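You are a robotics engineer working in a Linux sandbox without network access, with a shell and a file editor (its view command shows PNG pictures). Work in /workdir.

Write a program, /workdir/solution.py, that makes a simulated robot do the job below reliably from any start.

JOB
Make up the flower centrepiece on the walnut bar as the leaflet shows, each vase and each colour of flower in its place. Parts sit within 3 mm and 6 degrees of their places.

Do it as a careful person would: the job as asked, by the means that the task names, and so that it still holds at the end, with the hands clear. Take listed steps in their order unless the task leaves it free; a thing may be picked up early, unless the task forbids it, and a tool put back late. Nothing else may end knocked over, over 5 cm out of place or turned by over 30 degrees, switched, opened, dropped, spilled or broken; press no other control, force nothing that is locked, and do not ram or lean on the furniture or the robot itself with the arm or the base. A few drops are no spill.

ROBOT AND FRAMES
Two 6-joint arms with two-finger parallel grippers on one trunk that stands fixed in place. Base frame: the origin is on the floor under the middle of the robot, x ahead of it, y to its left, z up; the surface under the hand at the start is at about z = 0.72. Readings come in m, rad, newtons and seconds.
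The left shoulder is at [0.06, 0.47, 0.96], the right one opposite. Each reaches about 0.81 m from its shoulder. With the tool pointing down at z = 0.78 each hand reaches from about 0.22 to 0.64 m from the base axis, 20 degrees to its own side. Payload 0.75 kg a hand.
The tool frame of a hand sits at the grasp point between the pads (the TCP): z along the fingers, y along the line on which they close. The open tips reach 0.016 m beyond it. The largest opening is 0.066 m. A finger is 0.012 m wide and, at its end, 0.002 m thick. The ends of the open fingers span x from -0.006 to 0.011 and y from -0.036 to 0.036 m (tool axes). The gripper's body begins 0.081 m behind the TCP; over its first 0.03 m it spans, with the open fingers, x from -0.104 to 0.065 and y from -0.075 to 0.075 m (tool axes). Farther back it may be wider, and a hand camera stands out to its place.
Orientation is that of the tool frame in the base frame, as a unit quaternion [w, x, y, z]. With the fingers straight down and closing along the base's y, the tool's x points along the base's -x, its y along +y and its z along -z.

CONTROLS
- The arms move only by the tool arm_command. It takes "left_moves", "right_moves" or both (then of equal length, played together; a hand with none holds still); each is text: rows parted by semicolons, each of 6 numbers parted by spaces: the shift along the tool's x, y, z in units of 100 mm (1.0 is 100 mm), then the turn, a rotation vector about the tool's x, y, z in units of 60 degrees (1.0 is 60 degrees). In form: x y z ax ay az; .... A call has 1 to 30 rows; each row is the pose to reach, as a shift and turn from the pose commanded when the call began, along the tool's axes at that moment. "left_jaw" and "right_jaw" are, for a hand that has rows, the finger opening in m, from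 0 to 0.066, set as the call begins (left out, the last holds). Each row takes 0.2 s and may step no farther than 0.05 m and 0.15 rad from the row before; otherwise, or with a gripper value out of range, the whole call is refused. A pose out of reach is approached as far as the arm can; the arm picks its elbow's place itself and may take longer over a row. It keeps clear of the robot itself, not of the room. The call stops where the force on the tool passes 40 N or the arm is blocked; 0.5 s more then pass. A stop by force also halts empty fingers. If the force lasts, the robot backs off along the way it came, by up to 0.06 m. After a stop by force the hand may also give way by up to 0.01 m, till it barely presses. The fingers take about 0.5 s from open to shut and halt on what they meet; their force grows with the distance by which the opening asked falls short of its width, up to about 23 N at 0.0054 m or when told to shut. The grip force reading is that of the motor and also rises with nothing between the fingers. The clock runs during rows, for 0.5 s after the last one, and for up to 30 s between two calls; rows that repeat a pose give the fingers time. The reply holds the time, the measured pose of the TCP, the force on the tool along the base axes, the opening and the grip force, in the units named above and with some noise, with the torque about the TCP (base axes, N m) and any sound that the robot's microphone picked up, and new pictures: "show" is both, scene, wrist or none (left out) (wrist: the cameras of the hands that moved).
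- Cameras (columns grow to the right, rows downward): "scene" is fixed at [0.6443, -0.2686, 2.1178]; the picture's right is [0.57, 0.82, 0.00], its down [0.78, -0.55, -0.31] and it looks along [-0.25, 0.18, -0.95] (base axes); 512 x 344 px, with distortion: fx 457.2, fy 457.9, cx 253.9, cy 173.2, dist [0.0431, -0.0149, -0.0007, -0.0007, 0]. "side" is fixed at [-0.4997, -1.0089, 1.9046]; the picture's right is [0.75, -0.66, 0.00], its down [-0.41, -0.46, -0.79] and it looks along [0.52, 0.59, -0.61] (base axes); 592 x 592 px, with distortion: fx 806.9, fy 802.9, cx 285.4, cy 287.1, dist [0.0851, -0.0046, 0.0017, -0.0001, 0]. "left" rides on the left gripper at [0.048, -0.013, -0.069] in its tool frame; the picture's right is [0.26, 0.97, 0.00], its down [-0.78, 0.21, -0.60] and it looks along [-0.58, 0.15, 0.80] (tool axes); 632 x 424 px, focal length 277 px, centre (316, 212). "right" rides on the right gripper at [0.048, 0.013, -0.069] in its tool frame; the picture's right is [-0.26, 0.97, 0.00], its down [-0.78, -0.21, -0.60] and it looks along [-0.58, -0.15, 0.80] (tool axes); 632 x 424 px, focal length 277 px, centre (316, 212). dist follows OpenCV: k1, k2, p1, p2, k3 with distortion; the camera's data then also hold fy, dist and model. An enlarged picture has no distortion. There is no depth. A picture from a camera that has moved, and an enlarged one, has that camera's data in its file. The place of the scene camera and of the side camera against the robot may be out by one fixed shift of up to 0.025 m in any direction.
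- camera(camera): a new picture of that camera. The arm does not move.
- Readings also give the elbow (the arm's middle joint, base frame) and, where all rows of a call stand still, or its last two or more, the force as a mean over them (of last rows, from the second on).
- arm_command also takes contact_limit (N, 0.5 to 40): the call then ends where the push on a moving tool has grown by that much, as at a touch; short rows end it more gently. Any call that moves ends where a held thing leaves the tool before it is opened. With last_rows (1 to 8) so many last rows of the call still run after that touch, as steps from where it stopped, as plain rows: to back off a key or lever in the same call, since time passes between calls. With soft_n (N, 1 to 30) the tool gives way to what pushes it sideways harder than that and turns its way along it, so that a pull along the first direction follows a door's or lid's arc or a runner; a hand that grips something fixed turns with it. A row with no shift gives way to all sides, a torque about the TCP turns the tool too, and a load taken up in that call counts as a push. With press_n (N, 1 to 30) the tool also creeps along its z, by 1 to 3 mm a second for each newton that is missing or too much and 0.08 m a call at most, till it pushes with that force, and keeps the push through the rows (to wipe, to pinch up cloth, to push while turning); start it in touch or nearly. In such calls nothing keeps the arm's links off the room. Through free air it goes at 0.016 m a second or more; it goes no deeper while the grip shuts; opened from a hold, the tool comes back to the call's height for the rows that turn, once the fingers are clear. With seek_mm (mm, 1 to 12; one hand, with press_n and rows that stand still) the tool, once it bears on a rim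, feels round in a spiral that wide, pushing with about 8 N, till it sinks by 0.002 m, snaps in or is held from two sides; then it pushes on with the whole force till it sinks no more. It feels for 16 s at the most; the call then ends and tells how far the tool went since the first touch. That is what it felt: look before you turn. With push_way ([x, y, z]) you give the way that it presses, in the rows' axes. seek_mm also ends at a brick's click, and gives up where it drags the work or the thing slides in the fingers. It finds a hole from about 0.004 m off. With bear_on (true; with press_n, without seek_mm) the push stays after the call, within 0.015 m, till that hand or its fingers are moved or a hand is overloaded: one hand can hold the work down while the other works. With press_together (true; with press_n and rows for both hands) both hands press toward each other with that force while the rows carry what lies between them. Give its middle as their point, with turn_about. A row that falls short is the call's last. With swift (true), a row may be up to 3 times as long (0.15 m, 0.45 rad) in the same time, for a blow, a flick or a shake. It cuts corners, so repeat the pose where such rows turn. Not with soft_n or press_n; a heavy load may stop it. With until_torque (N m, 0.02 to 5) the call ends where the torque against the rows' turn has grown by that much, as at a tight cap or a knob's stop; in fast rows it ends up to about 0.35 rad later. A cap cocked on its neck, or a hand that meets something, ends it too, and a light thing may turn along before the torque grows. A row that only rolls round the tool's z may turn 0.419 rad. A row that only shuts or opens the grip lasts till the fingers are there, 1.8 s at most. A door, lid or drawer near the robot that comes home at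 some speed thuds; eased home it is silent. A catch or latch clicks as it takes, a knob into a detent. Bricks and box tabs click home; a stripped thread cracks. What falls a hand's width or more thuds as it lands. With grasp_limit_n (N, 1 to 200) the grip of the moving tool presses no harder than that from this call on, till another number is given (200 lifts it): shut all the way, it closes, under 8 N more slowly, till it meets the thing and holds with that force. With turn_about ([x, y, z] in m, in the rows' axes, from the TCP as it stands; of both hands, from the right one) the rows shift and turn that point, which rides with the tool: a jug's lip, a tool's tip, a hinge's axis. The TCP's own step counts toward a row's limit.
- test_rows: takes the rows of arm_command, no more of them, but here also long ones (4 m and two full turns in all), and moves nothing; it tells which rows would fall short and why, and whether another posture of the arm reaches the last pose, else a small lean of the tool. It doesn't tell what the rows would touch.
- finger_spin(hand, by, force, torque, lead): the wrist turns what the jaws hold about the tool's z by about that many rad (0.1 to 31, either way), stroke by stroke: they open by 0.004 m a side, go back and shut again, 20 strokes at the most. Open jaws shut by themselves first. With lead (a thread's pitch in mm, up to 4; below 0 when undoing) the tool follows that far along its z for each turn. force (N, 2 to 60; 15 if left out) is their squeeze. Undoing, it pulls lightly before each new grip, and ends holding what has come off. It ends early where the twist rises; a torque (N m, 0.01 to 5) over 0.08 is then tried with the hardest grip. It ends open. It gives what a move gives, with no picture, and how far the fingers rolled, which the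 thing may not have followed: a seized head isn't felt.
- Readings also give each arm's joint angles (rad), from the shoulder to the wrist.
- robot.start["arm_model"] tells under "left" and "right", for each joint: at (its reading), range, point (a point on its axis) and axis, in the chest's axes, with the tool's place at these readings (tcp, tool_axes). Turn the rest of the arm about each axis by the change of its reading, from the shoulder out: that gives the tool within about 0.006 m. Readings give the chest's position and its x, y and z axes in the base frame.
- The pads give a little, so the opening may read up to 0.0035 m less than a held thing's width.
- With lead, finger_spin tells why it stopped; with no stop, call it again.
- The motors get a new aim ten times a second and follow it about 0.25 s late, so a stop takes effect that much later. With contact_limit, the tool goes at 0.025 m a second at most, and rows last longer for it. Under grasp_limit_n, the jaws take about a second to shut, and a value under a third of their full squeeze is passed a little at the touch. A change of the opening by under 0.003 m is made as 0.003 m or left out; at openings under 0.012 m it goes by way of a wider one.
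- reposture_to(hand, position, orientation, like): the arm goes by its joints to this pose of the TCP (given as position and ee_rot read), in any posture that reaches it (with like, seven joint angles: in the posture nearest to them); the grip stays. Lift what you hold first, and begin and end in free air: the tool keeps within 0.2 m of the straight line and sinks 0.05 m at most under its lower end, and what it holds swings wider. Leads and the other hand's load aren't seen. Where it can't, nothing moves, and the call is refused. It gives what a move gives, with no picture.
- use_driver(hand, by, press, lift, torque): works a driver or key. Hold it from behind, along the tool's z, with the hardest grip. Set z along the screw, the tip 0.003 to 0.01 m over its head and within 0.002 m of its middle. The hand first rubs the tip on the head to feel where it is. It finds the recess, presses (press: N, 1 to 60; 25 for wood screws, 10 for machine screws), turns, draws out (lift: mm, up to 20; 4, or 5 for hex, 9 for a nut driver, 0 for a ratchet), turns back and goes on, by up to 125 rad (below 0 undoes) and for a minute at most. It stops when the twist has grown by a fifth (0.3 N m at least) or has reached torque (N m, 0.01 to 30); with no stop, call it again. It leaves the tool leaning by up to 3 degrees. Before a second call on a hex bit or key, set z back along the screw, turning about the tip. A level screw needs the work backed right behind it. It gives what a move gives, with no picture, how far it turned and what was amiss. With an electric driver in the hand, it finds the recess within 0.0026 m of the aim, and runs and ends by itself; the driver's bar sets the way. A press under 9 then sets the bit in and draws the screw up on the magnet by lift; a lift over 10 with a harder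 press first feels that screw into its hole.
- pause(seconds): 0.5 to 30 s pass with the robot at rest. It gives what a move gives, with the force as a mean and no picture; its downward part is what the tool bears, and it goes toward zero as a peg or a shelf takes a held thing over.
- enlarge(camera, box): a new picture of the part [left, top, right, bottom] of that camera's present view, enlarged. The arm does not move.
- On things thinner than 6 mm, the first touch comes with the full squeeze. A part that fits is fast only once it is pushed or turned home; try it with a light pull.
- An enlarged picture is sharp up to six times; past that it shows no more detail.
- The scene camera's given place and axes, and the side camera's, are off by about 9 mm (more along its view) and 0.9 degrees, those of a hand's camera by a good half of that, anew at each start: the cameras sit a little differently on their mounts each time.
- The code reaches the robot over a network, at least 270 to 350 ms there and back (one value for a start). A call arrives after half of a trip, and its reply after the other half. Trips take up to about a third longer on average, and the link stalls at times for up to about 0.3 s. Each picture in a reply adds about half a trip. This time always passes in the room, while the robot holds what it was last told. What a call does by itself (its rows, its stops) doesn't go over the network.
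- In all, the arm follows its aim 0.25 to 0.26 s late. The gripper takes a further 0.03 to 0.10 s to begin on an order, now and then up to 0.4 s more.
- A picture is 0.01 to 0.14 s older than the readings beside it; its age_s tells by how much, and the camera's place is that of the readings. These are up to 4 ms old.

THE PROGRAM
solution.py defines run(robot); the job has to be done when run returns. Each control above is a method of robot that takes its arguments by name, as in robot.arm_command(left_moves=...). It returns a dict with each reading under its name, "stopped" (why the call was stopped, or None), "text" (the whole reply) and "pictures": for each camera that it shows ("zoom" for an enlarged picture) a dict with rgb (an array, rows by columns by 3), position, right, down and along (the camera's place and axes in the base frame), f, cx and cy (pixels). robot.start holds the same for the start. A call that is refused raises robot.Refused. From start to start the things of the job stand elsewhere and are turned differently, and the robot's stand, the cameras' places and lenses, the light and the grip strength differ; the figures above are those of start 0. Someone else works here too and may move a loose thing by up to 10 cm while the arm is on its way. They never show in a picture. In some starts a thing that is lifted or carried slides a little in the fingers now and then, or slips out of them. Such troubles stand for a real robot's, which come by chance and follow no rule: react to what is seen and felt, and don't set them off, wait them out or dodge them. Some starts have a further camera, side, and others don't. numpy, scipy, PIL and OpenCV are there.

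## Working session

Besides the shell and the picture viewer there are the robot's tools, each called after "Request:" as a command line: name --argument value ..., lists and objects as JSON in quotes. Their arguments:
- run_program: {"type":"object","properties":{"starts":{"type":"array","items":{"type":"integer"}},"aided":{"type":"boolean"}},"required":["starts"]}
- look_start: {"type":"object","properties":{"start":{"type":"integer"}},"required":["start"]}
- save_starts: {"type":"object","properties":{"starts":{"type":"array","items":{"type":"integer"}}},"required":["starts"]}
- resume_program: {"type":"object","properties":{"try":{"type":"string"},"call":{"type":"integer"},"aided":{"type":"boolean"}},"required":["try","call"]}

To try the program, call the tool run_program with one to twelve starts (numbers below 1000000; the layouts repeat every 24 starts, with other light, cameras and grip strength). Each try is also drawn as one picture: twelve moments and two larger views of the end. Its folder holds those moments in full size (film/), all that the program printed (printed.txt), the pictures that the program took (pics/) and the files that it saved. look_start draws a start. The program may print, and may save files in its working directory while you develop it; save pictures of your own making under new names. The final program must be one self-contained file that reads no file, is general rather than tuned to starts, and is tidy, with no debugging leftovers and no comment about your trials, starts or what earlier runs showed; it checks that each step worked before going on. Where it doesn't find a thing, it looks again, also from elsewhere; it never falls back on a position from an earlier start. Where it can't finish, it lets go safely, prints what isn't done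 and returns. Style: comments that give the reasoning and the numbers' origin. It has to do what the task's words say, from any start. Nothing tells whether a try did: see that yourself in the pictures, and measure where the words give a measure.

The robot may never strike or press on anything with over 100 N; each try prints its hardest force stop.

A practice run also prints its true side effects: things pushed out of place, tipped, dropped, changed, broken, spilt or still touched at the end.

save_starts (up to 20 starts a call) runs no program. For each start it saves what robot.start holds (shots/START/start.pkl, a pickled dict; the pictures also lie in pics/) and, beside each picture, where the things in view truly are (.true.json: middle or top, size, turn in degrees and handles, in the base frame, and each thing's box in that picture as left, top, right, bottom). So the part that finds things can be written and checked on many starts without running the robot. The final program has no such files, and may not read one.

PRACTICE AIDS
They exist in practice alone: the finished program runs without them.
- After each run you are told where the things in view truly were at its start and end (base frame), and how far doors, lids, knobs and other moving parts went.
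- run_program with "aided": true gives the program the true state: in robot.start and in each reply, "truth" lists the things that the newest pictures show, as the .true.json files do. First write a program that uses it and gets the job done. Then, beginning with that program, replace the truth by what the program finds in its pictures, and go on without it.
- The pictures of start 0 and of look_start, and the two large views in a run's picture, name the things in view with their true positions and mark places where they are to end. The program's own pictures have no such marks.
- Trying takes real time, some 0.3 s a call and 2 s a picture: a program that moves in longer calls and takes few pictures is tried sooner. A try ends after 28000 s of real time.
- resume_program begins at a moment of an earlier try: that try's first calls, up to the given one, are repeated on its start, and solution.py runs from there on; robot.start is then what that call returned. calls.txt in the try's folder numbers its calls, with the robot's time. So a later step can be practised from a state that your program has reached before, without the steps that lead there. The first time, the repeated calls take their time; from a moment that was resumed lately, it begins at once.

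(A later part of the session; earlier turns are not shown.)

```bash
cd /workdir && cat src/a_head.py src/b_arm.py src/c_view.py
```

```text
"""Make up the flower centrepiece on the walnut bar.

The leaflet's steps, in order: three tall vases, four short vases, three candle cups, three
tealights, then the red, the yellow and the white flowers.

The sockets leave half a millimetre of play, far less than the error of the arms' readings, so
the program first calibrates both arms and all cameras on the bar, whose shape is known.  Parts
are found by the scene camera, measured again by the hand that takes them, and watched from the
side by the other hand while they go in.  All lengths are in metres, all angles in radians.
"""
import collections
import copy
import itertools

import cv2
import numpy as np
from scipy.spatial.transform import Rotation

UP = np.array([0.0, 0.0, 1.0])
TABLE = 0.72  # the calibration ties the world frame to the table top at this height


class Setback(Exception):
    """A step did not work out; the job looks at the table again and makes a new plan."""


class Replan(Exception):
    """The held part does not lie in the fingers as the plan assumed."""


def unit(v):
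    return v / np.maximum(np.linalg.norm(v, axis=-1, keepdims=True), 1e-12)


def norm(v):
    return np.linalg.norm(v, axis=-1)


def turn(axis, angle):
    """Rotation matrices about coordinate axis 0, 1 or 2, for one angle or an array of them."""
    angle = np.asarray(angle, float)
    i, j = (axis + 1) % 3, (axis + 2) % 3
    m = np.zeros(angle.shape + (3, 3))
    m[..., axis, axis] = 1
    m[..., i, i] = m[..., j, j] = np.cos(angle)
    m[..., j, i] = np.sin(angle)
    m[..., i, j] = -m[..., j, i]
    return m


def from_rotvec(v):
    return cv2.Rodrigues(np.asarray(v, float))[0]


def to_rotvec(m):
    return Rotation.from_matrix(m).as_rotvec()


def frame_about(axis):
    """A right-handed frame whose z is the given axis; the identity for an upright one."""
    swing = np.cross(UP, axis)
    if norm(swing) < 1e-9:
        return np.eye(3) if axis[2] > 0 else turn(0, np.pi)
    return from_rotvec(unit(swing) * np.arctan2(norm(swing), axis[2]))


def angle_between(a, b):
    return np.arccos(np.clip(np.sum(unit(a) * unit(b), -1), -1, 1))


def tool_axes(heading, pitch):
    """Fingers down, then raised by pitch toward the heading; the hand's camera is underneath."""
    return turn(2, heading) @ turn(1, np.pi - np.asarray(pitch))


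def grid(*axes):
    """All combinations of the given values, one to a row."""
    return np.stack(np.meshgrid(*axes, indexing="ij"), -1).reshape(-1, len(axes))


def ring(count):
    a = (np.arange(count) + 0.3) * 2 * np.pi / count
    return np.stack([np.cos(a), np.sin(a), 0 * a], 1)


# ---------------------------------------------------------------------------------- the arms

# Link lengths as robot.start["arm_model"] gives them; the upper arm is cranked by 0.05955.
UPPER, CRANK = np.hypot(0.3, 0.05955), np.arctan2(0.05955, 0.3)
FOREARM, HAND = 0.3, 0.19974
# The joint ranges used: inside the arm's own, and away from the two singular postures
# (elbow stretched at CRANK, wrist straight at 0), where the controller would swing.
JOINT_LOW = np.array([-2.0, -1.5, 0.42, -2.9, 0.18, -2.9])
JOINT_HIGH = np.array([2.0, 1.17, 2.95, 2.9, 2.08, 2.9])
# A soft joint comes to rest off its aim: it sags under the weight beyond it, and friction holds it
# anywhere within a band.  Fitted to the readings, each as a fixed part and a part per metre of lever.
SAG = np.array([[0, 0.0006, 0.0041, 0, 0, 0], [0, 0.0347, 0.016, 0.1035, 0.0735, 0]])
HALF_BAND = np.array([[0.0049, 0.0026, 0, 0.0027, 0.0016, 0.0059], [0, 0.0193, 0.026, 0, 0.0317, 0]])
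JAW_MAX = 0.066
# Spread expected of: six joint zeros, the shoulder's place, the camera's place and its aim.
CALIBRATION_SPREAD = np.array([0.012] * 3 + [0.05] * 3 + [0.004] * 3 + [0.006] * 3 + [0.01] * 3)


def links(q):
    """Elbow, wrist and TCP (from the shoulder) and the tool's axes, for one or many postures."""
    waist = turn(2, q[..., 0])
    elbow = (waist @ turn(1, q[..., 1] + CRANK))[..., 2] * UPPER
    forearm = waist @ turn(1, q[..., 1] + q[..., 2])
    wrist = elbow + forearm[..., 2] * FOREARM
    axes = forearm @ turn(2, q[..., 3]) @ turn(1, q[..., 4]) @ turn(2, q[..., 5])
    return elbow, wrist, wrist + axes[..., 2] * HAND, axes


def reach_to(wrist):
    """The first three joints that put the wrist there, elbow up; stretched if it is too far."""
    out = np.hypot(wrist[..., 0], wrist[..., 1])
    cos = np.clip((np.sum(wrist ** 2, -1) - UPPER ** 2 - FOREARM ** 2) / (2 * UPPER * FOREARM), -1, 1)
    bend = np.arccos(cos)
    lean = np.arctan2(out, wrist[..., 2]) - np.arctan2(FOREARM * np.sin(bend), UPPER + FOREARM * cos)
    return np.stack([np.arctan2(wrist[..., 1], wrist[..., 0]), lean - CRANK, bend + CRANK], -1)


def levers(q):
    """The lever that the weight has on each joint in one posture."""
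    elbow, wrist, tcp, _ = links(q)
    hand = 0.45 * wrist + 0.55 * tcp
    out = turn(2, q[0])[:, 0]
    rolled = turn(2, q[0]) @ turn(1, q[1] + q[2]) @ turn(2, q[3])
    twist = np.cross(UP, hand - wrist) @ rolled
    return np.array([0, (elbow + wrist + hand) @ out / 2, (hand + 0.6 * wrist - 1.6 * elbow) @ out / 1.3,
                     twist[2], twist[1], 0])


class Arm:
    """One arm.  Poses and postures here are true ones: the readings plus the calibration."""

    def __init__(self, robot, side):
        self.robot, self.side = robot, side
        model = robot.start["arm_model"][side]
        self.mount = np.add(robot.start["chest position"], model["point"][1])
        self.out = 1 if side == "left" else -1  # the sign of y on this arm's side
        self.mirror = np.array([-self.out, 1, 1, -self.out, 1, -self.out], float)
        self.calibration = np.zeros(15)
        self.held = None  # the part in the fingers
        self.grasp = None  # how it lies there
        self.read(robot.start)
        self.jaw = JAW_MAX
        self.aim = self.joints.copy()  # the joint readings last commanded
        self.aim_known = False
        self.lead = np.zeros(6)  # where the aim lies in each joint's band: -1 to 1
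        self.trim = np.zeros((6, 2))  # what has been learned of each joint's sag and band
        self.doubt = np.tile(np.diag([0.004, 0.002]) ** 2, (6, 1, 1))  # and its covariance

    def read(self, reply):
        """Take in the readings.  The joint angles are coarse, so the pose reading refines them."""
        w, x, y, z = reply[self.side + "_ee_rot"]
        axes = Rotation.from_quat([x, y, z, w]).as_matrix()
        q = np.array(reply[self.side + "_joint angles"])[[0, 1, 3, 4, 5, 6]] * self.mirror
        _, _, tcp, turned = links(q + np.vstack([np.zeros(6), 1e-5 * np.eye(6)]))
        # Errors in units of the readings' steadiness: 0.1 mm, 0.7 mrad, and 0.6 mrad a joint.
        error = np.hstack([(tcp + self.mount - reply[self.side + "_position"]) / 1e-4,
                           to_rotvec(turned @ axes.T) / 7e-4])
        slope = (error[1:] - error[0]).T / 1e-5
        self.joints = q - np.linalg.solve(slope.T @ slope + np.eye(6) / 6e-4 ** 2, slope.T @ error[0])
        self.width = reply[self.side + "_grip_width"]

    @property
    def shoulder(self):
        return self.mount + self.calibration[6:9]

    @property
    def q(self):
        return self.joints + self.calibration[:6]

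    def pose(self, q=None):
        _, _, tcp, axes = links(self.q if q is None else q)
        return tcp + self.shoulder, axes

    def hold(self, part):
        """Note how the part lies in the fingers."""
        tcp, axes = self.pose()
        self.held, self.grasp.foot, self.grasp.axis = part, (part.foot - tcp) @ axes, part.axis @ axes

    def carried(self):
        """The held part, brought up to date with the hand's pose."""
        tcp, axes = self.pose()
        self.held.foot, self.held.axis = tcp + axes @ self.grasp.foot, axes @ self.grasp.axis
        return self.held

    def solve(self, tcp, axes):
        """The posture for a pose (or for arrays of poses), with the wrist bent the usual way."""
        first = reach_to(tcp - axes[..., 2] * HAND - self.shoulder)
        m = np.swapaxes(turn(2, first[..., 0]) @ turn(1, first[..., 1] + first[..., 2]), -1, -2) @ axes
        last = [np.arctan2(m[..., 1, 2], m[..., 0, 2]), np.arccos(np.clip(m[..., 2, 2], -1, 1)),
                np.arctan2(m[..., 2, 1], -m[..., 2, 0])]
        return np.concatenate([first, np.stack(last, -1)], -1)

    def room(self, q):
        """How far the posture is inside the ranges used; below zero it is not to be taken."""
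        q = q - self.calibration[:6]
        return np.minimum(q - JOINT_LOW, JOINT_HIGH - q).min(-1)

    def settle_at(self, q):
        """Go to a posture by the one absolute command, after which the aim is known exactly."""
        self.aim = q - self.calibration[:6]
        _, _, tcp, axes = links(self.aim)
        x, y, z, w = Rotation.from_matrix(axes).as_quat()
        self.read(self.robot.reposture_to(
            hand=self.side, position=(tcp + self.mount).tolist(), orientation=[w, x, y, z],
            like=np.insert(self.aim * self.mirror, 2, 0.0).tolist()))
        self.lead, self.aim_known = np.zeros(6), True

    def send(self, aims, jaw=None, **options):
        """Command joint readings, one to a row; steps too long for a row are split."""
        rows = [self.aim]
        for aim in aims:
            _, _, tcp, axes = links(np.array([rows[-1], aim]))
            count = int(max(norm(tcp[1] - tcp[0]) / 0.042, norm(to_rotvec(axes[0].T @ axes[1])) / 0.125,
                            abs(aim - rows[-1]).max() / 0.2)) + 1
            rows += list(np.linspace(rows[-1], aim, count + 1)[1:])
        if jaw is not None:
            self.jaw = float(np.clip(jaw, 0, JAW_MAX))
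            options[self.side + "_jaw"] = self.jaw
        for first in range(1, len(rows), 30):
            _, _, tcp, axes = links(np.array(rows[first - 1:first + 30]))
            moves = np.hstack([(tcp[1:] - tcp[0]) @ axes[0] / 0.1,
                               to_rotvec(axes[0].T @ axes[1:]) / (np.pi / 3)])
            options[self.side + "_moves"] = ";".join(" ".join("%.6f" % v for v in row) for row in moves)
            reply = self.robot.arm_command(**options)
            self.read(reply)
            self.aim = rows[min(first + 29, len(rows) - 1)]
            if reply["stopped"] or "out of reach" in reply["text"]:
                note("STOP", self.side, reply["text"].splitlines()[-1])  #DBG
                # A stop makes the measured pose the commanded one; a row that fell short leaves
                # the aim where the arm was last able to go.
                self.lead, self.aim_known = np.zeros(6), False
                self.aim = self.joints - (0 if reply["stopped"] else self.give(self.q))
                raise Setback("the %s arm stopped: %s" % (self.side, reply["stopped"] or "out of reach"))
        return reply

    def give(self, q):
        """By how much the readings will differ from the aim in this posture, with the present lead."""
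        lever = levers(q)
        band = HALF_BAND[0] + HALF_BAND[1] * abs(lever) + self.trim[:, 1]
        return SAG[0] + SAG[1] * lever + self.trim[:, 0] - self.lead * band

    def follow(self, path, free=True, **options):
        """Follow postures.  A joint that has to move is led by its friction; one that has not is
        aimed at the middle of its band, where nothing shakes it loose."""
        start = last = self.q
        self.lead, aims = np.zeros(6), []
        for q in path:
            moves = abs(q - last) > 0.0007
            self.lead = np.where(moves, np.sign(q - last), self.lead)
            last = np.where(moves, q, last)
            aims.append(q - self.calibration[:6] - self.give(q))
        reply = self.send(aims, **options)
        self.doubt += np.diag([0.0008, 0.0004]) ** 2 + np.diag([0.008, 0.002]) ** 2 * min(norm(last - start), 1)
        if free:  # nothing was touched, so the miss tells of the joints that moved (a Kalman step)
            seen = np.stack([abs(self.lead), -self.lead], 1)
            spread = np.einsum("jab,jb->ja", self.doubt, seen)
            gain = spread / (np.sum(spread * seen, 1, keepdims=True) + 0.0018 ** 2)
            self.trim += gain * np.clip(self.q - path[-1], -0.02, 0.02)[:, None]
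            self.trim = np.clip(self.trim, [-0.04, -0.003], [0.04, 0.004])
            self.trim[0, 0] = 0  # the waist's axis is upright
            self.doubt -= gain[:, :, None] * spread[:, None]
        return reply

    def line(self, tcp, axes, step):
        """Postures along the straight line from the present pose, slowing down at its end."""
        here, turned = self.pose()
        swing = to_rotvec(turned.T @ axes)
        count = int(max(norm(tcp - here), 0.2 * norm(swing)) / step) + 1
        share = np.r_[np.arange(1, count) / count, 1 - 0.3 / count, 1] if count > 1 else np.ones(1)
        path = self.solve(here + share[:, None] * (tcp - here),
                          turned @ Rotation.from_rotvec(share[:, None] * swing).as_matrix())
        if self.room(path[-1]) < -0.16 or abs(np.diff(np.vstack([self.q, path]), axis=0)).max() > 0.7:
            raise Setback("the %s arm cannot follow the line" % self.side)
        return list(path)

    def glide(self, tcp, axes, step=0.008, **options):
        return self.follow(self.line(tcp, axes, step), **options)

    def shifted(self, point, shifts, joints=(1, 1, 1)):
        """Postures that shift a point of the tool (given in its axes) a little, by the chosen ones
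        of waist, shoulder and elbow alone.  Every joint moves in small jumps, so the fewer the better."""
        tcp, axes = self.pose(self.q + 1e-4 * np.eye(4, 6, -1))
        places = tcp + axes @ point
        slope = (places[1:] - places[0]).T / 1e-4 * joints
        steps = np.linalg.solve(slope.T @ slope + 0.0005 * np.eye(3), slope.T @ np.transpose(shifts)).T
        return list(self.q + np.pad(steps, ((0, 0), (0, 3))))

    def home_in(self, tcp, axes, within=0.001, point=np.zeros(3), tries=10):
        """Bring a point of the tool to where it lies at this pose; tells whether that worked.

        within is the miss allowed: one number, or three for outward, sideways and upward.
        """
        goal = tcp + axes @ point
        for left in range(tries, -1, -1):
            here, turned = self.pose()
            miss = goal - here - turned @ point
            off = abs(miss @ turn(2, self.q[0])) > within
            aimed = norm(to_rotvec(turned.T @ axes)) < (0.016 if 2 * left > tries else 0.03)
            if left == 0 or aimed and not off.any():
                return not off.any()
            in_plane = off[0] | off[2]
            self.follow(self.shifted(point, [miss], (off[1], in_plane, in_plane)) if aimed else [self.solve(tcp, axes)])

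    def look(self, point=None, size=None):
        """A picture from rest; enlarged to show that much around a point, if one is given."""
        if point is None:
            reply = self.robot.arm_command(**{self.side + "_moves": "0 0 0 0 0 0", "show": "wrist"})
            self.read(reply)
            self.view = View(reply["pictures"][self.side], self)
            return self.view
        self.read(self.robot.pause(seconds=0.5))
        self.view.joints = self.joints
        box = self.view.at(*self.view.placed(self.calibration)).box_around(point, size)
        return View(self.robot.enlarge(camera=self.side, box=box)["pictures"]["zoom"], self)

    def set_jaw(self, width, **options):
        """Open or shut on the spot; four rows cover the fingers' delay and travel."""
        return self.send([self.aim] * 4, jaw=width, **options)

    def swing(self, start, goal, rise=0.0, count=24):
        """Postures for a long move: the wrist sweeps round the shoulder, with a hump of rise."""
        share = np.linspace(0, 1, count + 1)[1:]
        share = (share ** 2 * (3 - 2 * share))[:, None]
        path = start + share * (goal - start)
        _, wrist, _, _ = links(np.array([start, goal]))
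        ends = np.stack([np.hypot(wrist[:, 0], wrist[:, 1]), wrist[:, 2]], 1)
        out, height = (ends[0] + share * (ends[1] - ends[0])).T
        height = height + rise * np.sqrt(np.sin(np.pi * share[:, 0]).clip(0))
        out = np.minimum(out, np.sqrt(np.maximum(max(0.595, norm(wrist).max()) ** 2 - height ** 2, 0.01)))
        path[:, :3] = reach_to(np.stack([out * np.cos(path[:, 0]), out * np.sin(path[:, 0]), height], 1))
        return path

    def raised(self, q, height):
        """Postures from q straight up to that height of the TCP, drawn in where the reach ends."""
        tcp, axes = self.pose(q)
        lifts = np.linspace(0, max(height - tcp[2], 0), int(max(height - tcp[2], 0) / 0.02) + 2)
        wrist = tcp + lifts[:, None] * UP - axes[:, 2] * HAND - self.shoulder
        most = np.sqrt(max(0.598, norm(wrist[0])) ** 2 - wrist[:, 2] ** 2)
        wrist[:, :2] *= np.minimum(most / norm(wrist[:, :2]), 1)[:, None]
        return self.solve(wrist + axes[:, 2] * HAND + self.shoulder, np.broadcast_to(axes, (len(lifts), 3, 3)))

    def parked(self):
        """Folded beside the shoulder, out of the scene camera's way and the other arm's."""
        return self.solve(self.mount + [0.17, 0.02 * self.out, 0.14], tool_axes(0.1 * self.out, 0.1))


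# --------------------------------------------------------------------- pictures and edge fits

# Which side of an edge is the lighter is judged mostly by blue, of which the olive stems have
# less than anything behind them, even the green block.
LIGHTER = np.array([0.15, 0.15, 0.95], np.float32)


class View:
    """A picture with its camera.  For a hand's camera, arm and joints tell where it was."""

    def __init__(self, picture, arm=None):
        self.rgb = np.asarray(picture["rgb"])
        self.eye = np.array(picture["position"], float)
        u, _, vt = np.linalg.svd(np.array([picture["right"], picture["down"], picture["along"]]).T)
        self.axes = u @ vt
        self.focal = np.array([picture["f"], picture.get("fy", picture["f"])], float)
        self.centre = np.array([picture["cx"], picture["cy"]]) - 0.5  # pixel centres are whole
        self.lens = picture.get("dist")
        self.smooth = cv2.GaussianBlur(self.rgb.astype(np.float32), (0, 0), 0.7)
        self.arm = arm
        if arm:
            self.joints, self.width = arm.joints.copy(), arm.width
            _, _, tcp, axes = links(self.joints)
            self.on_tool = axes.T @ (self.eye - tcp - arm.mount), axes.T @ self.axes
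            self.eye, self.axes = self.placed(arm.calibration)

    def placed(self, calibration):
        _, _, tcp, axes = links(self.joints + calibration[:6])
        eye = self.arm.mount + calibration[6:9] + tcp + axes @ (self.on_tool[0] + calibration[9:12])
        return eye, axes @ from_rotvec(calibration[12:]) @ self.on_tool[1]

    def at(self, eye, axes):
        other = copy.copy(self)
        other.eye, other.axes = eye, axes
        return other

    def nudged(self, x):
        return self.at(self.eye + x[:3], from_rotvec(x[3:6]) @ self.axes)

    def project(self, points):
        d = (points - self.eye) @ self.axes
        p = d[..., :2] / np.maximum(d[..., 2:], 1e-3)
        if self.lens is not None:
            k1, k2, p1, p2 = self.lens[:4]
            r2 = np.minimum(np.sum(p ** 2, -1, keepdims=True), 2.0)
            p = p * (1 + k1 * r2 + k2 * r2 ** 2 + 2 * (p @ [p2, p1])[..., None]) + r2 * [p2, p1]
        return p * self.focal + self.centre

    def inside(self, pixels, border=3):
        return np.all((pixels > border) & (pixels < np.array(self.rgb.shape[1::-1]) - 1 - border), -1)

    def scale(self, point):
        """Pixels to a metre at that point."""
        return self.focal[0] / max((point - self.eye) @ self.axes[:, 2], 0.03)

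    def box_around(self, point, size):
        """The part of the picture that shows a ball of that size; at most six times enlarged."""
        whole = np.array(self.rgb.shape[1::-1])
        half = whole / 2 * np.clip(size * self.scale(point) / whole[1], 1 / 6, 1)
        middle = np.clip(self.project(point), half, whole - half)
        return np.round(np.r_[middle - half, middle + half]).astype(int).tolist()

    def plan(self, xs, ys, z, image=None):
        """The picture as seen from above on the level z; rows run along xs, columns along ys."""
        pixels = self.project(grid(xs, ys, [z])).reshape(len(xs), len(ys), 2)
        return sample(self.smooth if image is None else image, pixels), self.inside(pixels, 1)


def sample(image, pixels):
    """Interpolated values at an array of pixels of any shape."""
    flat = pixels.reshape(-1, 2).astype(np.float32)
    padded = np.vstack([flat, np.zeros((-len(flat) % 1024, 2), np.float32)]).reshape(-1, 1024, 2)
    values = cv2.remap(image, padded, None, cv2.INTER_LINEAR, borderMode=cv2.BORDER_REPLICATE)
    return values.reshape((-1,) + image.shape[2:])[:len(flat)].reshape(pixels.shape[:-1] + image.shape[2:])


class Outline:
    """Points on a thing's edges.  At each: the edge's direction, the way out of the thing,
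    whether the picture gets lighter (+1) or darker (-1) that way or either (0), and whether
    the edge faces the camera."""

    def __init__(self, pieces):
        columns = zip(*[(p, np.broadcast_to(t, p.shape), np.broadcast_to(o, p.shape),
                         np.broadcast_to(s, len(p)), np.broadcast_to(f, len(p))) for p, t, o, s, f in pieces])
        self.points, self.along, self.out, self.step, self.facing = map(np.concatenate, columns)

    def in_picture(self, view):
        pixels = view.project(self.points)
        across = unit((view.project(self.points + 1e-4 * self.along) - pixels)[:, ::-1] * [1, -1])
        outward = np.sum((view.project(self.points + 1e-4 * self.out) - pixels) * across, 1)
        return pixels, across * np.where(outward < 0, -1, 1)[:, None]


def find_edges(view, pixels, across, step, reach):
    """The best colour edge within reach pixels of each point, and whether there is one."""
    s = np.arange(-reach - 1.5, reach + 1.51, 0.5)
    line = pixels[:, None] + across[:, None] * s[:, None]
    side = across[:, None, ::-1] * [1, -1]
    profile = np.mean([sample(view.smooth, line + k * side) for k in (-1.5, 0, 1.5)], 0)
    change = profile[:, 2:] - profile[:, :-2]
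    strength = norm(change) * (step[:, None] * (change @ LIGHTER) >= 0)
    left, middle, right = strength[:, :-2], strength[:, 1:-1], strength[:, 2:]
    s = s[2:-2]
    score = np.sqrt(middle) * (middle > left) * (middle >= right) * np.exp(-0.5 * (s / reach) ** 2)
    best = (np.arange(len(pixels)), score.argmax(1))
    a, b, c = left[best], middle[best], right[best]
    shift = s[best[1]] + np.clip(0.25 * (a - c) / np.minimum(a - 2 * b + c, -1e-6), -0.5, 0.5)
    return pixels + across * shift[:, None], (score[best] > 0) & (b > 2.5)  # grain stays below 2.5


class Sight:
    """One thing in one picture, as a function of the unknowns with the given indices.

    model(x) gives the view and the thing; hidden(points) tells which points are covered.
    """

    def __init__(self, model, unknowns, hidden=None):
        self.model, self.unknowns, self.hidden = model, list(unknowns), hidden
        self.seen = None

    def match(self, x, reach):
        view, thing = self.model(x)
        outline = thing.outline(view.eye)
        pixels, across = outline.in_picture(view)
        if self.seen is None or self.hidden is None:
            self.seen = ~self.hidden(outline.points) if self.hidden else np.ones(len(pixels), bool)
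        self.shown = self.seen & outline.facing & view.inside(pixels)
        edges, found = find_edges(view, pixels, across, outline.step, reach)
        self.used = self.shown & found
        self.edges, self.across = edges[self.used], across[self.used]

    def misses(self, x):
        view, thing = self.model(x)
        return np.sum((view.project(thing.outline(view.eye).points[self.used]) - self.edges) * self.across, 1)

    def agreement(self, x):
        """How many of the points in sight have an edge within a pixel, and how many there are."""
        return int(np.sum(abs(self.misses(x)) < 1.0)), int(self.shown.sum())


def fit(sights, x, spread, reaches=(6, 4, 3, 2, 2), mean=0.0):
    """Pull outlines onto the pictures' edges (robust Gauss-Newton, with a prior about mean).

    Neighbouring points share their errors, so each counts as if good to only one pixel.
    Returns the unknowns and their covariance.
    """
    x, spread = np.array(x, float), np.asarray(spread, float)
    for reach in reaches:
        linear = []
        for sight in sights:
            if reach:
                sight.match(x, reach)
            miss = sight.misses(x)
            slope = np.zeros((len(miss), len(x)))
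            for i in sight.unknowns:
                slope[:, i] = (sight.misses(x + 1e-5 * (np.arange(len(x)) == i)) - miss) / 1e-5
            linear.append((miss, slope))
        miss, slope = map(np.concatenate, zip(*linear))
        step = np.zeros(len(x))
        for softness in (0.5, 0.35, 0.25, 0.25):
            weight = 1 / (1 + ((miss + slope @ step) / (softness * (reach or 2))) ** 2)
            information = slope.T @ (slope * weight[:, None]) + np.diag(spread ** -2)
            step = -np.linalg.solve(information, slope.T @ (weight * miss) + (x - mean) / spread ** 2)
        x += step
    return x, np.linalg.inv(information)


def edge_directions(view, blur):
    """At each pixel the direction of the edge there, of length 1 at a clear edge and 0 where there
    is none: first with its angle doubled, so that light on dark is the same as dark on light, then
    pointing to the lighter side."""
    picture = np.log(cv2.GaussianBlur(view.smooth, (0, 0), blur) + 20)
    gx, gy = (cv2.Sobel(picture, cv2.CV_32F, *order) / 8 for order in ((1, 0), (0, 1)))
    size = np.sum(gx ** 2 + gy ** 2, -1) + (0.015 / blur) ** 2
    return np.dstack([np.sum(gx ** 2 - gy ** 2, -1) / size, np.sum(2 * gx * gy, -1) / size,
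                      gx @ LIGHTER / np.sqrt(size), gy @ LIGHTER / np.sqrt(size)])


def edge_scores(view, directions, outline, keep, shifts):
    """For each shift of an outline, how many of the points to keep lie along an edge."""
    keep = keep & outline.facing
    if not keep.any():
        return np.zeros(len(shifts))
    (x, y), step = outline.in_picture(view)[1][keep].T, outline.step[keep]
    wanted = np.stack([(x ** 2 - y ** 2) * (step == 0), 2 * x * y * (step == 0), x * step, y * step], 1)
    pixels = view.project(outline.points[keep] + shifts[:, None])
    return np.sum(np.sum(sample(directions, pixels) * wanted, -1) * view.inside(pixels), 1)
```

```bash
cd /workdir && cat src/d_things.py src/e_parts.py src/f_calib.py
```

```text
# ---------------------------------------------------------------------------------- the things

# The bar, measured in enlarged pictures.  Its x runs from the leaflet's left to its right, its
# y away from the robot: seven vase sockets at the back, three cup sockets in front.
BAR_HALF = np.array([0.185, 0.060, 0.015])
BAR_TOP = TABLE + 0.030
SOCKETS = np.array([[0.052 * k, 0.028, 0] for k in range(-3, 4)] + [[0.104 * k, -0.026, 0] for k in (-1, 0, 1)])
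SOCKET_RADII = [0.0134] * 7 + [0.0234] * 3


def box_distance(points, middle, axes, half):
    d = abs((points - middle) @ axes) - half
    return norm(np.maximum(d, 0)) + np.minimum(d.max(-1), 0)


class Bar:
    def __init__(self, x, y, yaw):
        self.place = np.array([x, y, yaw], float)
        self.axes = turn(2, yaw)
        self.top = np.array([x, y, BAR_TOP])
        self.filled = ()  # sockets with a part in them, whose rims say nothing

    def moved(self, x):
        other = Bar(*(self.place + x))
        other.filled = self.filled
        return other

    def socket(self, index):
        return self.top + self.axes @ SOCKETS[index]

    def outline(self, eye):
        pieces = []
        for index, radius in enumerate(SOCKET_RADII):
            out = ring(28 if index < 7 else 40) @ self.axes.T
            pieces.append((self.socket(index) + radius * out, out[:, [1, 0, 2]] * [-1, 1, 0], out,
                           1, index not in self.filled))
        for i, count in ((0, 22), (1, 64)):
            along = self.axes[:, 1 - i]
            run = np.linspace(-0.96, 0.96, count)[:, None] * BAR_HALF[1 - i] * along
            for out in (self.axes[:, i], -self.axes[:, i]):
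                middle = self.top + BAR_HALF[i] * out
                # Where the side is in view the edge lies between two faces of walnut;
                # elsewhere the lighter table begins there.
                pieces.append((middle + run, along, out, int((eye - middle) @ out < 0), True))
        return Outline(pieces)

    def distance(self, points):
        return box_distance(points, self.top - BAR_HALF[2] * UP, self.axes, BAR_HALF)

    def probes(self, gap):
        """Pairs of points astride the edges, the first of each on the lighter side."""
        outline = self.outline(self.top + UP)
        keep = np.repeat([i not in self.filled for i in range(11)], [28] * 7 + [40] * 3 + [172])
        points, out = outline.points[keep][::2], outline.out[keep][::2]
        return points + gap * out, points - gap * out


def lightness(view, blur):
    return np.log(cv2.GaussianBlur(view.rgb[..., 1].astype(np.float32), (0, 0), blur) + 10)


def spot_bar(view, filled=()):
    """Search the whole table for the bar: dark sockets in a slab that is darker than the table."""
    xs, ys = np.arange(0.15, 0.95, 0.002), np.arange(-0.6, 0.6, 0.002)
    picture, _ = view.plan(xs, ys, BAR_TOP, lightness(view, 0.7))
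    slopes = [cv2.Sobel(picture, cv2.CV_32F, *order) / 8 for order in ((0, 1), (1, 0))]
    size = np.hypot(*slopes) + 0.03  # edges count by their direction, hardly by their contrast
    best = (-1.0, None)
    for yaw in np.radians(np.arange(-130, -49, 2)):
        bar = Bar(0, 0, yaw)
        outline = bar.outline(UP * 2)
        keep = outline.facing & np.repeat([i not in filled for i in range(11)], [28] * 7 + [40] * 3 + [172])
        cells = np.round(outline.points[keep, :2] / 0.002).astype(int) + 100
        score = 0
        for i in (0, 1):
            kernel = np.zeros((201, 201), np.float32)
            np.add.at(kernel, tuple(cells.T), outline.out[keep, i] / keep.sum())
            score = score + cv2.filter2D(slopes[i] / size, -1, kernel, borderType=cv2.BORDER_CONSTANT)
        row, column = np.unravel_index(score.argmax(), score.shape)
        if score.max() > best[0]:
            best = (score.max(), Bar(xs[row], ys[column], yaw))
    note("spot_bar", best[0], best[1].place)  #DBG
    best[1].filled = filled
    return best[1] if best[0] > 0.25 else None


def first_aim(view, bar, hidden):
    """A rough camera correction for an uncalibrated hand: slide the bar's pattern over the picture.

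    The range covers 6 degrees of wrist error together with the scene camera's 35 mm.
    """
    picture = lightness(view, 1.5)
    light, dark = bar.probes(0.004)
    shifts = grid(*[np.arange(-72, 73, 3)] * 2)[:, None]
    open_air = (~hidden).astype(np.float32)
    best = (-np.inf,)
    for rise, roll in grid([-0.03, -0.015, 0, 0.015, 0.03], np.radians(np.arange(-8, 9, 2))):
        trial = view.nudged(np.r_[0, 0, rise, 0, 0, roll])
        a, b = trial.project(light) + shifts, trial.project(dark) + shifts
        contrast = np.clip(sample(picture, a) - sample(picture, b), -0.25, 0.25)
        score = np.sum(contrast * sample(open_air, b) * view.inside(b), 1)
        if score.max() > best[0]:
            best = (score.max(), trial.project(dark) + shifts[score.argmax()])
    x, keep = np.zeros(6), view.inside(best[1])
    for _ in range(4):
        trials = [view.nudged(x + d).project(dark[keep]).ravel() for d in np.vstack([np.zeros(6), 1e-5 * np.eye(6)])]
        slope = (np.array(trials[1:]) - trials[0]).T / 1e-5
        hold = np.diag([1e5] * 3 + [1e3] * 3)
        x += np.linalg.solve(slope.T @ slope + hold, slope.T @ (best[1][keep].ravel() - trials[0]) - hold @ x)
    return x


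# Each kind of part as fitted to pictures from two sides: its radius, its height, the radius of
# its mouth, and the height of the chamfer round its foot.
SHAPES = {"tall": (0.013, 0.105, 0.009, 0.0), "short": (0.013, 0.075, 0.009, 0.0),
          "cup": (0.023, 0.0347, 0.0202, 0.0017), "tealight": (0.0191, 0.0162, 0.0, 0.0),
          "flower": (0.002, 0.134, 0.0, 0.0)}
HEAD_RADIUS, HEAD_HEIGHT = 0.021, 0.014
HEART_RADIUS, HEART_HEIGHT = 0.0057, 0.130
BLOCK_TOP, BLOCK_FLOOR = TABLE + 0.040, TABLE + 0.008  # the flowers' block and the bottom of its holes


def cylinder_distance(points, foot, axis, radius, low, high):
    along = (points - foot) @ axis
    out = np.sqrt(np.maximum(np.sum((points - foot) ** 2, -1) - along ** 2, 0)) - radius
    beyond = np.maximum(low - along, along - high)
    return np.hypot(np.maximum(out, 0), np.maximum(beyond, 0)) + np.minimum(np.maximum(out, beyond), 0)


class Part:
    """A vase, cup, tealight or flower: a cylinder from its foot along its axis."""

    def __init__(self, kind, foot, axis=UP, colour=None):
        self.kind, self.colour, self.name = kind, colour, object()
        self.foot, self.axis = np.array(foot, float), np.array(axis, float)
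        self.radius, self.height, self.mouth, self.chamfer = SHAPES[kind]
        self.sunk = 0.0  # how much of its lower end is out of sight in a hole
        self.place = None  # the socket that it stands in or over, once it is put there
        self.seated = False  # whether it was seen to sit there as it should

    @property
    def top(self):
        return self.foot + self.height * self.axis

    @property
    def middle(self):
        return self.foot + self.height / 2 * self.axis

    def way_out(self):
        """The shift that takes it out of its hole, or off what it lies on."""
        return (self.sunk + 0.013) * (self.axis if self.sunk else UP)

    def at(self, foot, axis):
        other = copy.copy(self)
        other.foot, other.axis = foot, axis
        return other

    def tipped(self, angles, height):
        """Tipped by two small angles about the point at that height of its axis."""
        axis = unit(self.axis + frame_about(self.axis)[:, :2] @ angles)
        return self.at(self.foot + (self.axis - axis) * height, axis)

    def moved(self, x):
        """Shifted by x[:3], and tipped about its middle by x[3:5]."""
        return self.at(self.foot + x[:3], self.axis).tipped(x[3:5], self.height / 2)

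    def distance(self, points):
        d = cylinder_distance(points, self.foot, self.axis, self.radius, 0, self.height)
        if self.kind == "flower":
            d = np.minimum(d, cylinder_distance(points, self.foot, self.axis, HEAD_RADIUS,
                                                self.height - HEAD_HEIGHT, self.height))
        return d

    def outline(self, eye):
        flower = self.kind == "flower"
        offset = eye - self.foot
        rise = offset @ self.axis
        toward = unit(offset - rise * self.axis)
        side, away = np.cross(self.axis, toward), max(offset @ toward, 1e-4)
        cos, above = min(self.radius / away, 1.0), (rise - self.height) / away
        heights = np.arange(0.003, self.height - (0.019 if flower else 0.002), 0.002)
        shown = (heights > self.sunk + 0.002) & (cos < 0.7)
        if flower:
            shown &= self.height - HEAD_HEIGHT - heights > above * HEAD_RADIUS
        pieces = []
        for sign in (1, -1):
            out = cos * toward + sign * np.sqrt(1 - cos ** 2) * side
            pieces.append((self.foot + self.radius * out + heights[:, None] * self.axis, self.axis, out, int(flower), shown))
        if flower:  # the stem's round end, and the heart, a ball flattened to 0.68
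            for height, radius, flat, count in ((self.radius, self.radius, 1.0, 12), (HEART_HEIGHT, HEART_RADIUS, 0.68, 44)):
                squash = np.eye(3) + (flat - 1) * np.outer(self.axis, self.axis)
                up = unit(np.cross(np.linalg.solve(squash, offset - height * self.axis), side))
                out = ring(count) @ np.array([side, up, 0 * up])
                along = ring(count) @ np.array([up, -side, 0 * up]) @ squash
                if flat == 1:
                    shown = (out @ up < 0) & (self.sunk == 0)
                else:  # from low down the petals cover its lower half
                    shown = (above > 0.6) | (above > 0.15) & (out @ up > 0.3)
                pieces.append((self.foot + height * self.axis + radius * out @ squash, along, out, int(flat == 1), shown))
            return Outline(pieces)
        out = ring(int(self.radius / 0.0004)) @ np.array([toward, side, self.axis])
        along, near = np.cross(self.axis, out), out @ toward > cos + 0.15
        pieces.append((self.foot + self.radius * out + self.chamfer * self.axis, along, out,
                       0, (near | (rise < 0)) & (self.sunk == 0)))
        vase = self.kind in ("tall", "short")  # whose top does not stand out against its near side
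        pieces.append((self.top + (self.radius - 0.0002) * out - 0.0002 * self.axis, along, out,
                       0, ~near | (above > 0.2 and not vase) if above > 0 else near))
        if vase:
            pieces.append((self.top + self.mouth * out, along, out, 0, above > 0.3))
        elif self.kind == "cup":  # its rounded rim ends inside 0.9 mm down, and it has a seam 8.4 mm down
            pieces.append((self.top + self.mouth * out - 0.0009 * self.axis, along, out,
                           0, (out @ toward < -0.4) & (above > 0.15)))
            pieces.append((self.top + self.radius * out - 0.0084 * self.axis, along, out, 0, out @ toward > cos + 0.35))
        return Outline(pieces)


class Box:
    def __init__(self, middle, axes, half):
        self.middle, self.axes, self.half = np.array(middle), axes, np.array(half)

    def distance(self, points):
        return box_distance(points, self.middle, self.axes, self.half)


# The gripper behind its fingers, in tool axes (middle, half size), measured in the other hand's
# pictures: the fingers' rail, the camera, the bracket on the other side, and the wrist.
HAND_BOXES = [([0.0025, 0, -0.087], [0.0225, 0.075, 0.019]), ([0.050, 0, -0.083], [0.015, 0.027, 0.020]),
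              ([-0.06, 0, -0.112], [0.06, 0.025, 0.026]), ([0, 0, -0.17], [0.035, 0.04, 0.065])]
FINGER_TIP = 0.016


def finger_section(back):
    """Half the width and the thickness of a finger, that far back from its tip."""
    return np.minimum(0.006 + 0.38 * back, 0.031), np.minimum(0.002 + 0.39 * back, 0.026)


class Hand:
    """A gripper as something that stands in the way."""

    def __init__(self, tcp, axes, width, margin=0.0, boxes=HAND_BOXES):
        self.tcp, self.axes, self.width, self.margin, self.boxes = tcp, axes, width, margin, boxes

    def distance(self, points):
        p = (points - self.tcp) @ self.axes
        back, y = FINGER_TIP - p[..., 2], abs(p[..., 1]) - self.width / 2
        half, thick = finger_section(back)
        d = np.max([-back, back - 0.084, -y, 0.93 * (y - thick), 0.93 * (abs(p[..., 0]) - half)], 0)
        for middle, size in self.boxes:
            d = np.minimum(d, box_distance(p, middle, np.eye(3), size) - self.margin)
        return d


def hand_points(width):
    """Points over the gripper's surface in tool axes, closest together near the finger tips."""
    points = []
    for back in (0, 0.004, 0.008, 0.013, 0.019, 0.026, 0.034, 0.043, 0.053, 0.063, 0.073, 0.083):
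        half, thick = finger_section(back)
        section = grid(np.linspace(-half, half, 3 if back < 0.02 else 5), [width / 2, width / 2 + thick],
                       [FINGER_TIP - back])
        points += [section, section * [1, -1, 1]]
    for middle, size in HAND_BOXES:
        cells = grid(*[np.linspace(-1, 1, int(2 * s / 0.02) + 2) for s in size])
        points.append(middle + cells[abs(cells).max(1) == 1] * size)
    return np.vstack(points)


def nearest(solids, points):
    return np.min([solid.distance(points) for solid in solids], 0)


def shadow(eye, solids, margin=0.002):
    """A test for points that the solids hide from the eye."""
    def hidden(points):
        ray, middle = eye - points, points.mean(0)
        steps = np.minimum(np.arange(0.002, 0.45, 0.004), norm(ray)[:, None] - 0.02)
        probes = points[:, None] + unit(ray)[:, None] * steps[..., None]
        line, spread = np.linspace(middle, eye, 40), norm(points - middle).max() + 0.012
        near = [solid for solid in solids if solid.distance(line).min() < spread]
        return nearest(near, probes).min(1) < margin if near else np.zeros(len(points), bool)
    return hidden


def finger_mask(view, margin):
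    """The pixels of a hand's picture that its own fingers cover."""
    mask = np.zeros(view.rgb.shape[:2], np.uint8)
    tcp, axes = view.arm.pose(view.joints + view.arm.calibration[:6])
    for sign in (1, -1):
        points = hand_points(view.width)[:200]
        points = tcp + points[(points[:, 1] * sign > 0) & (points[:, 2] > -0.06)] @ axes.T
        pixels = view.project(points[(points - view.eye) @ view.axes[:, 2] > 0.004])
        hull = cv2.convexHull(np.clip(pixels, -5000, 5000).astype(np.int32))
        cv2.fillConvexPoly(mask, hull, 1)
        cv2.polylines(mask, [hull], True, 1, 2 * margin)
    return mask > 0


# -------------------------------------------------------------------------------- calibration

CAMERA_IN_TOOL = np.array([0.048, 0, -0.069])
FREE_CAMERA = np.array([0.03] * 3 + [0.1] * 3)  # a spread that leaves a camera's pose to the picture


def camera_ahead(arm, q):
    """Where the hand's camera would be in these postures, and which way it would look."""
    tcp, axes = arm.pose(q)
    return tcp + axes @ (CAMERA_IN_TOOL - [0, 0.013 * arm.out, 0]), axes @ unit(np.array([-0.58, 0.15 * arm.out, 0.80]))


def calibration_postures(arm, bar, count):
    """Postures high over everything from which the bar is in full view, as unlike as possible.

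    The first looks straight at the bar with the fingers down, which is the easiest to recognise.
    """
    chance = np.random.default_rng(0)
    tcp = bar.top + chance.uniform([-0.36, -0.3, 0.185], [0.0, 0.3, 0.30], (6000, 3))
    bearing = np.arctan2(*(bar.top - tcp).T[1::-1])
    axes = tool_axes(bearing + chance.uniform(-1.3, 1.3, 6000), chance.uniform(-0.45, 0.65, 6000))
    q = arm.solve(tcp, axes @ turn(0, chance.uniform(-0.4, 0.4, 6000)))
    eye, ahead = camera_ahead(arm, q)
    off_centre = angle_between(bar.top - eye, ahead)
    # The fingers cover the far half of the picture, so the bar has to lie on the near side.
    near_side = np.einsum("ni,nij->nj", unit(bar.top - eye), arm.pose(q)[1])[:, 0] > -0.5
    good = (arm.room(q) > 0.1) & (off_centre < 0.55) & near_side & (norm(bar.top - eye) < 0.42)
    good &= (abs(q[:, 3]) < 1.3) & (abs(q[:, 5]) < 2.0) & (arm.pose(q)[0][:, 1] * arm.out > -0.15)
    q, ease = q[good], (off_centre + angle_between(axes[..., 2], -UP) + 2 * norm(bar.top - eye))[good]
    chosen = [q[ease.argmin()]]
    while len(chosen) < count:
        chosen.append(q[np.min([norm((q - c) * [3, 2, 1.5, 1, 1.5, 0.7]) for c in chosen], 0).argmax()])
    route = chosen[:1]
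    rest = chosen[1:]
    while rest:
        route.append(rest.pop(int(np.argmin([norm(c - route[-1]) for c in rest]))))
    return route


def lock_on(view, bar):
    """Match the bar in a hand's picture with the camera's pose left free; None if that fails."""
    mask = finger_mask(view, 14)
    covered = mask.astype(np.float32)
    for search in (False, True):
        start = view.nudged(first_aim(view, bar, mask)) if search else view
        sight = Sight(lambda x: (start.nudged(x), bar), range(6),
                      lambda points: sample(covered, start.project(points)) > 0)
        x, _ = fit([sight], np.zeros(6), FREE_CAMERA, (8, 6, 4, 3, 2, 2))
        agreed, shown = sight.agreement(x)
        note("lock", view.arm.side, search, agreed, shown, x)  #DBG
        if agreed > max(120, 0.68 * shown):
            return sight
    return None


def adjust(arms, bar, sights, x, reaches):
    """Fit both arms' calibrations (15 numbers each) and the bar's place (3) to all the pictures."""
    for view, sight in sights:
        first = 15 * arms.index(view.arm)
        sight.model = lambda x, v=view, i=first: (v.at(*v.placed(x[i:i + 15])), bar.moved(x[30:]))
        sight.unknowns = list(range(first, first + 15)) + [30, 31, 32]
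    x, _ = fit([sight for _, sight in sights], x, np.r_[CALIBRATION_SPREAD, CALIBRATION_SPREAD, 0.02, 0.02, 0.03],
               reaches)
    for i, arm in enumerate(arms):
        arm.calibration = x[15 * i:15 * i + 15]
    return x


def calibrate(arms, bar):
    """Show the bar to each hand from many postures; returns the bar's true place."""
    x, sights = np.zeros(33), []
    for arm in arms:
        for q in calibration_postures(arm, bar.moved(x[30:]), 10):
            arm.follow(arm.swing(arm.q, q, count=int(abs(q - arm.q).max() / 0.15) + 3))
            view = arm.look()
            sight = lock_on(view, bar.moved(x[30:]))
            if sight:
                sights.append((view, sight))
                x = adjust(arms, bar, sights, x, (0, 0))
        arm.follow(arm.swing(arm.q, arm.parked()))
    if any(sum(view.arm is arm for view, _ in sights) < 6 for arm in arms):
        raise Setback("too few pictures of the bar to calibrate on")
    x = adjust(arms, bar, sights, x, (0, 2, 2))
    agreed, shown = np.sum([sight.agreement(x) for _, sight in sights], 0)
    note("calibrated", agreed, shown, np.median(abs(np.concatenate([s.misses(x) for _, s in sights]))), x)  #DBG
    if agreed < 0.6 * shown:
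        raise Setback("the pictures of the bar do not agree")
    return bar.moved(x[30:])
```

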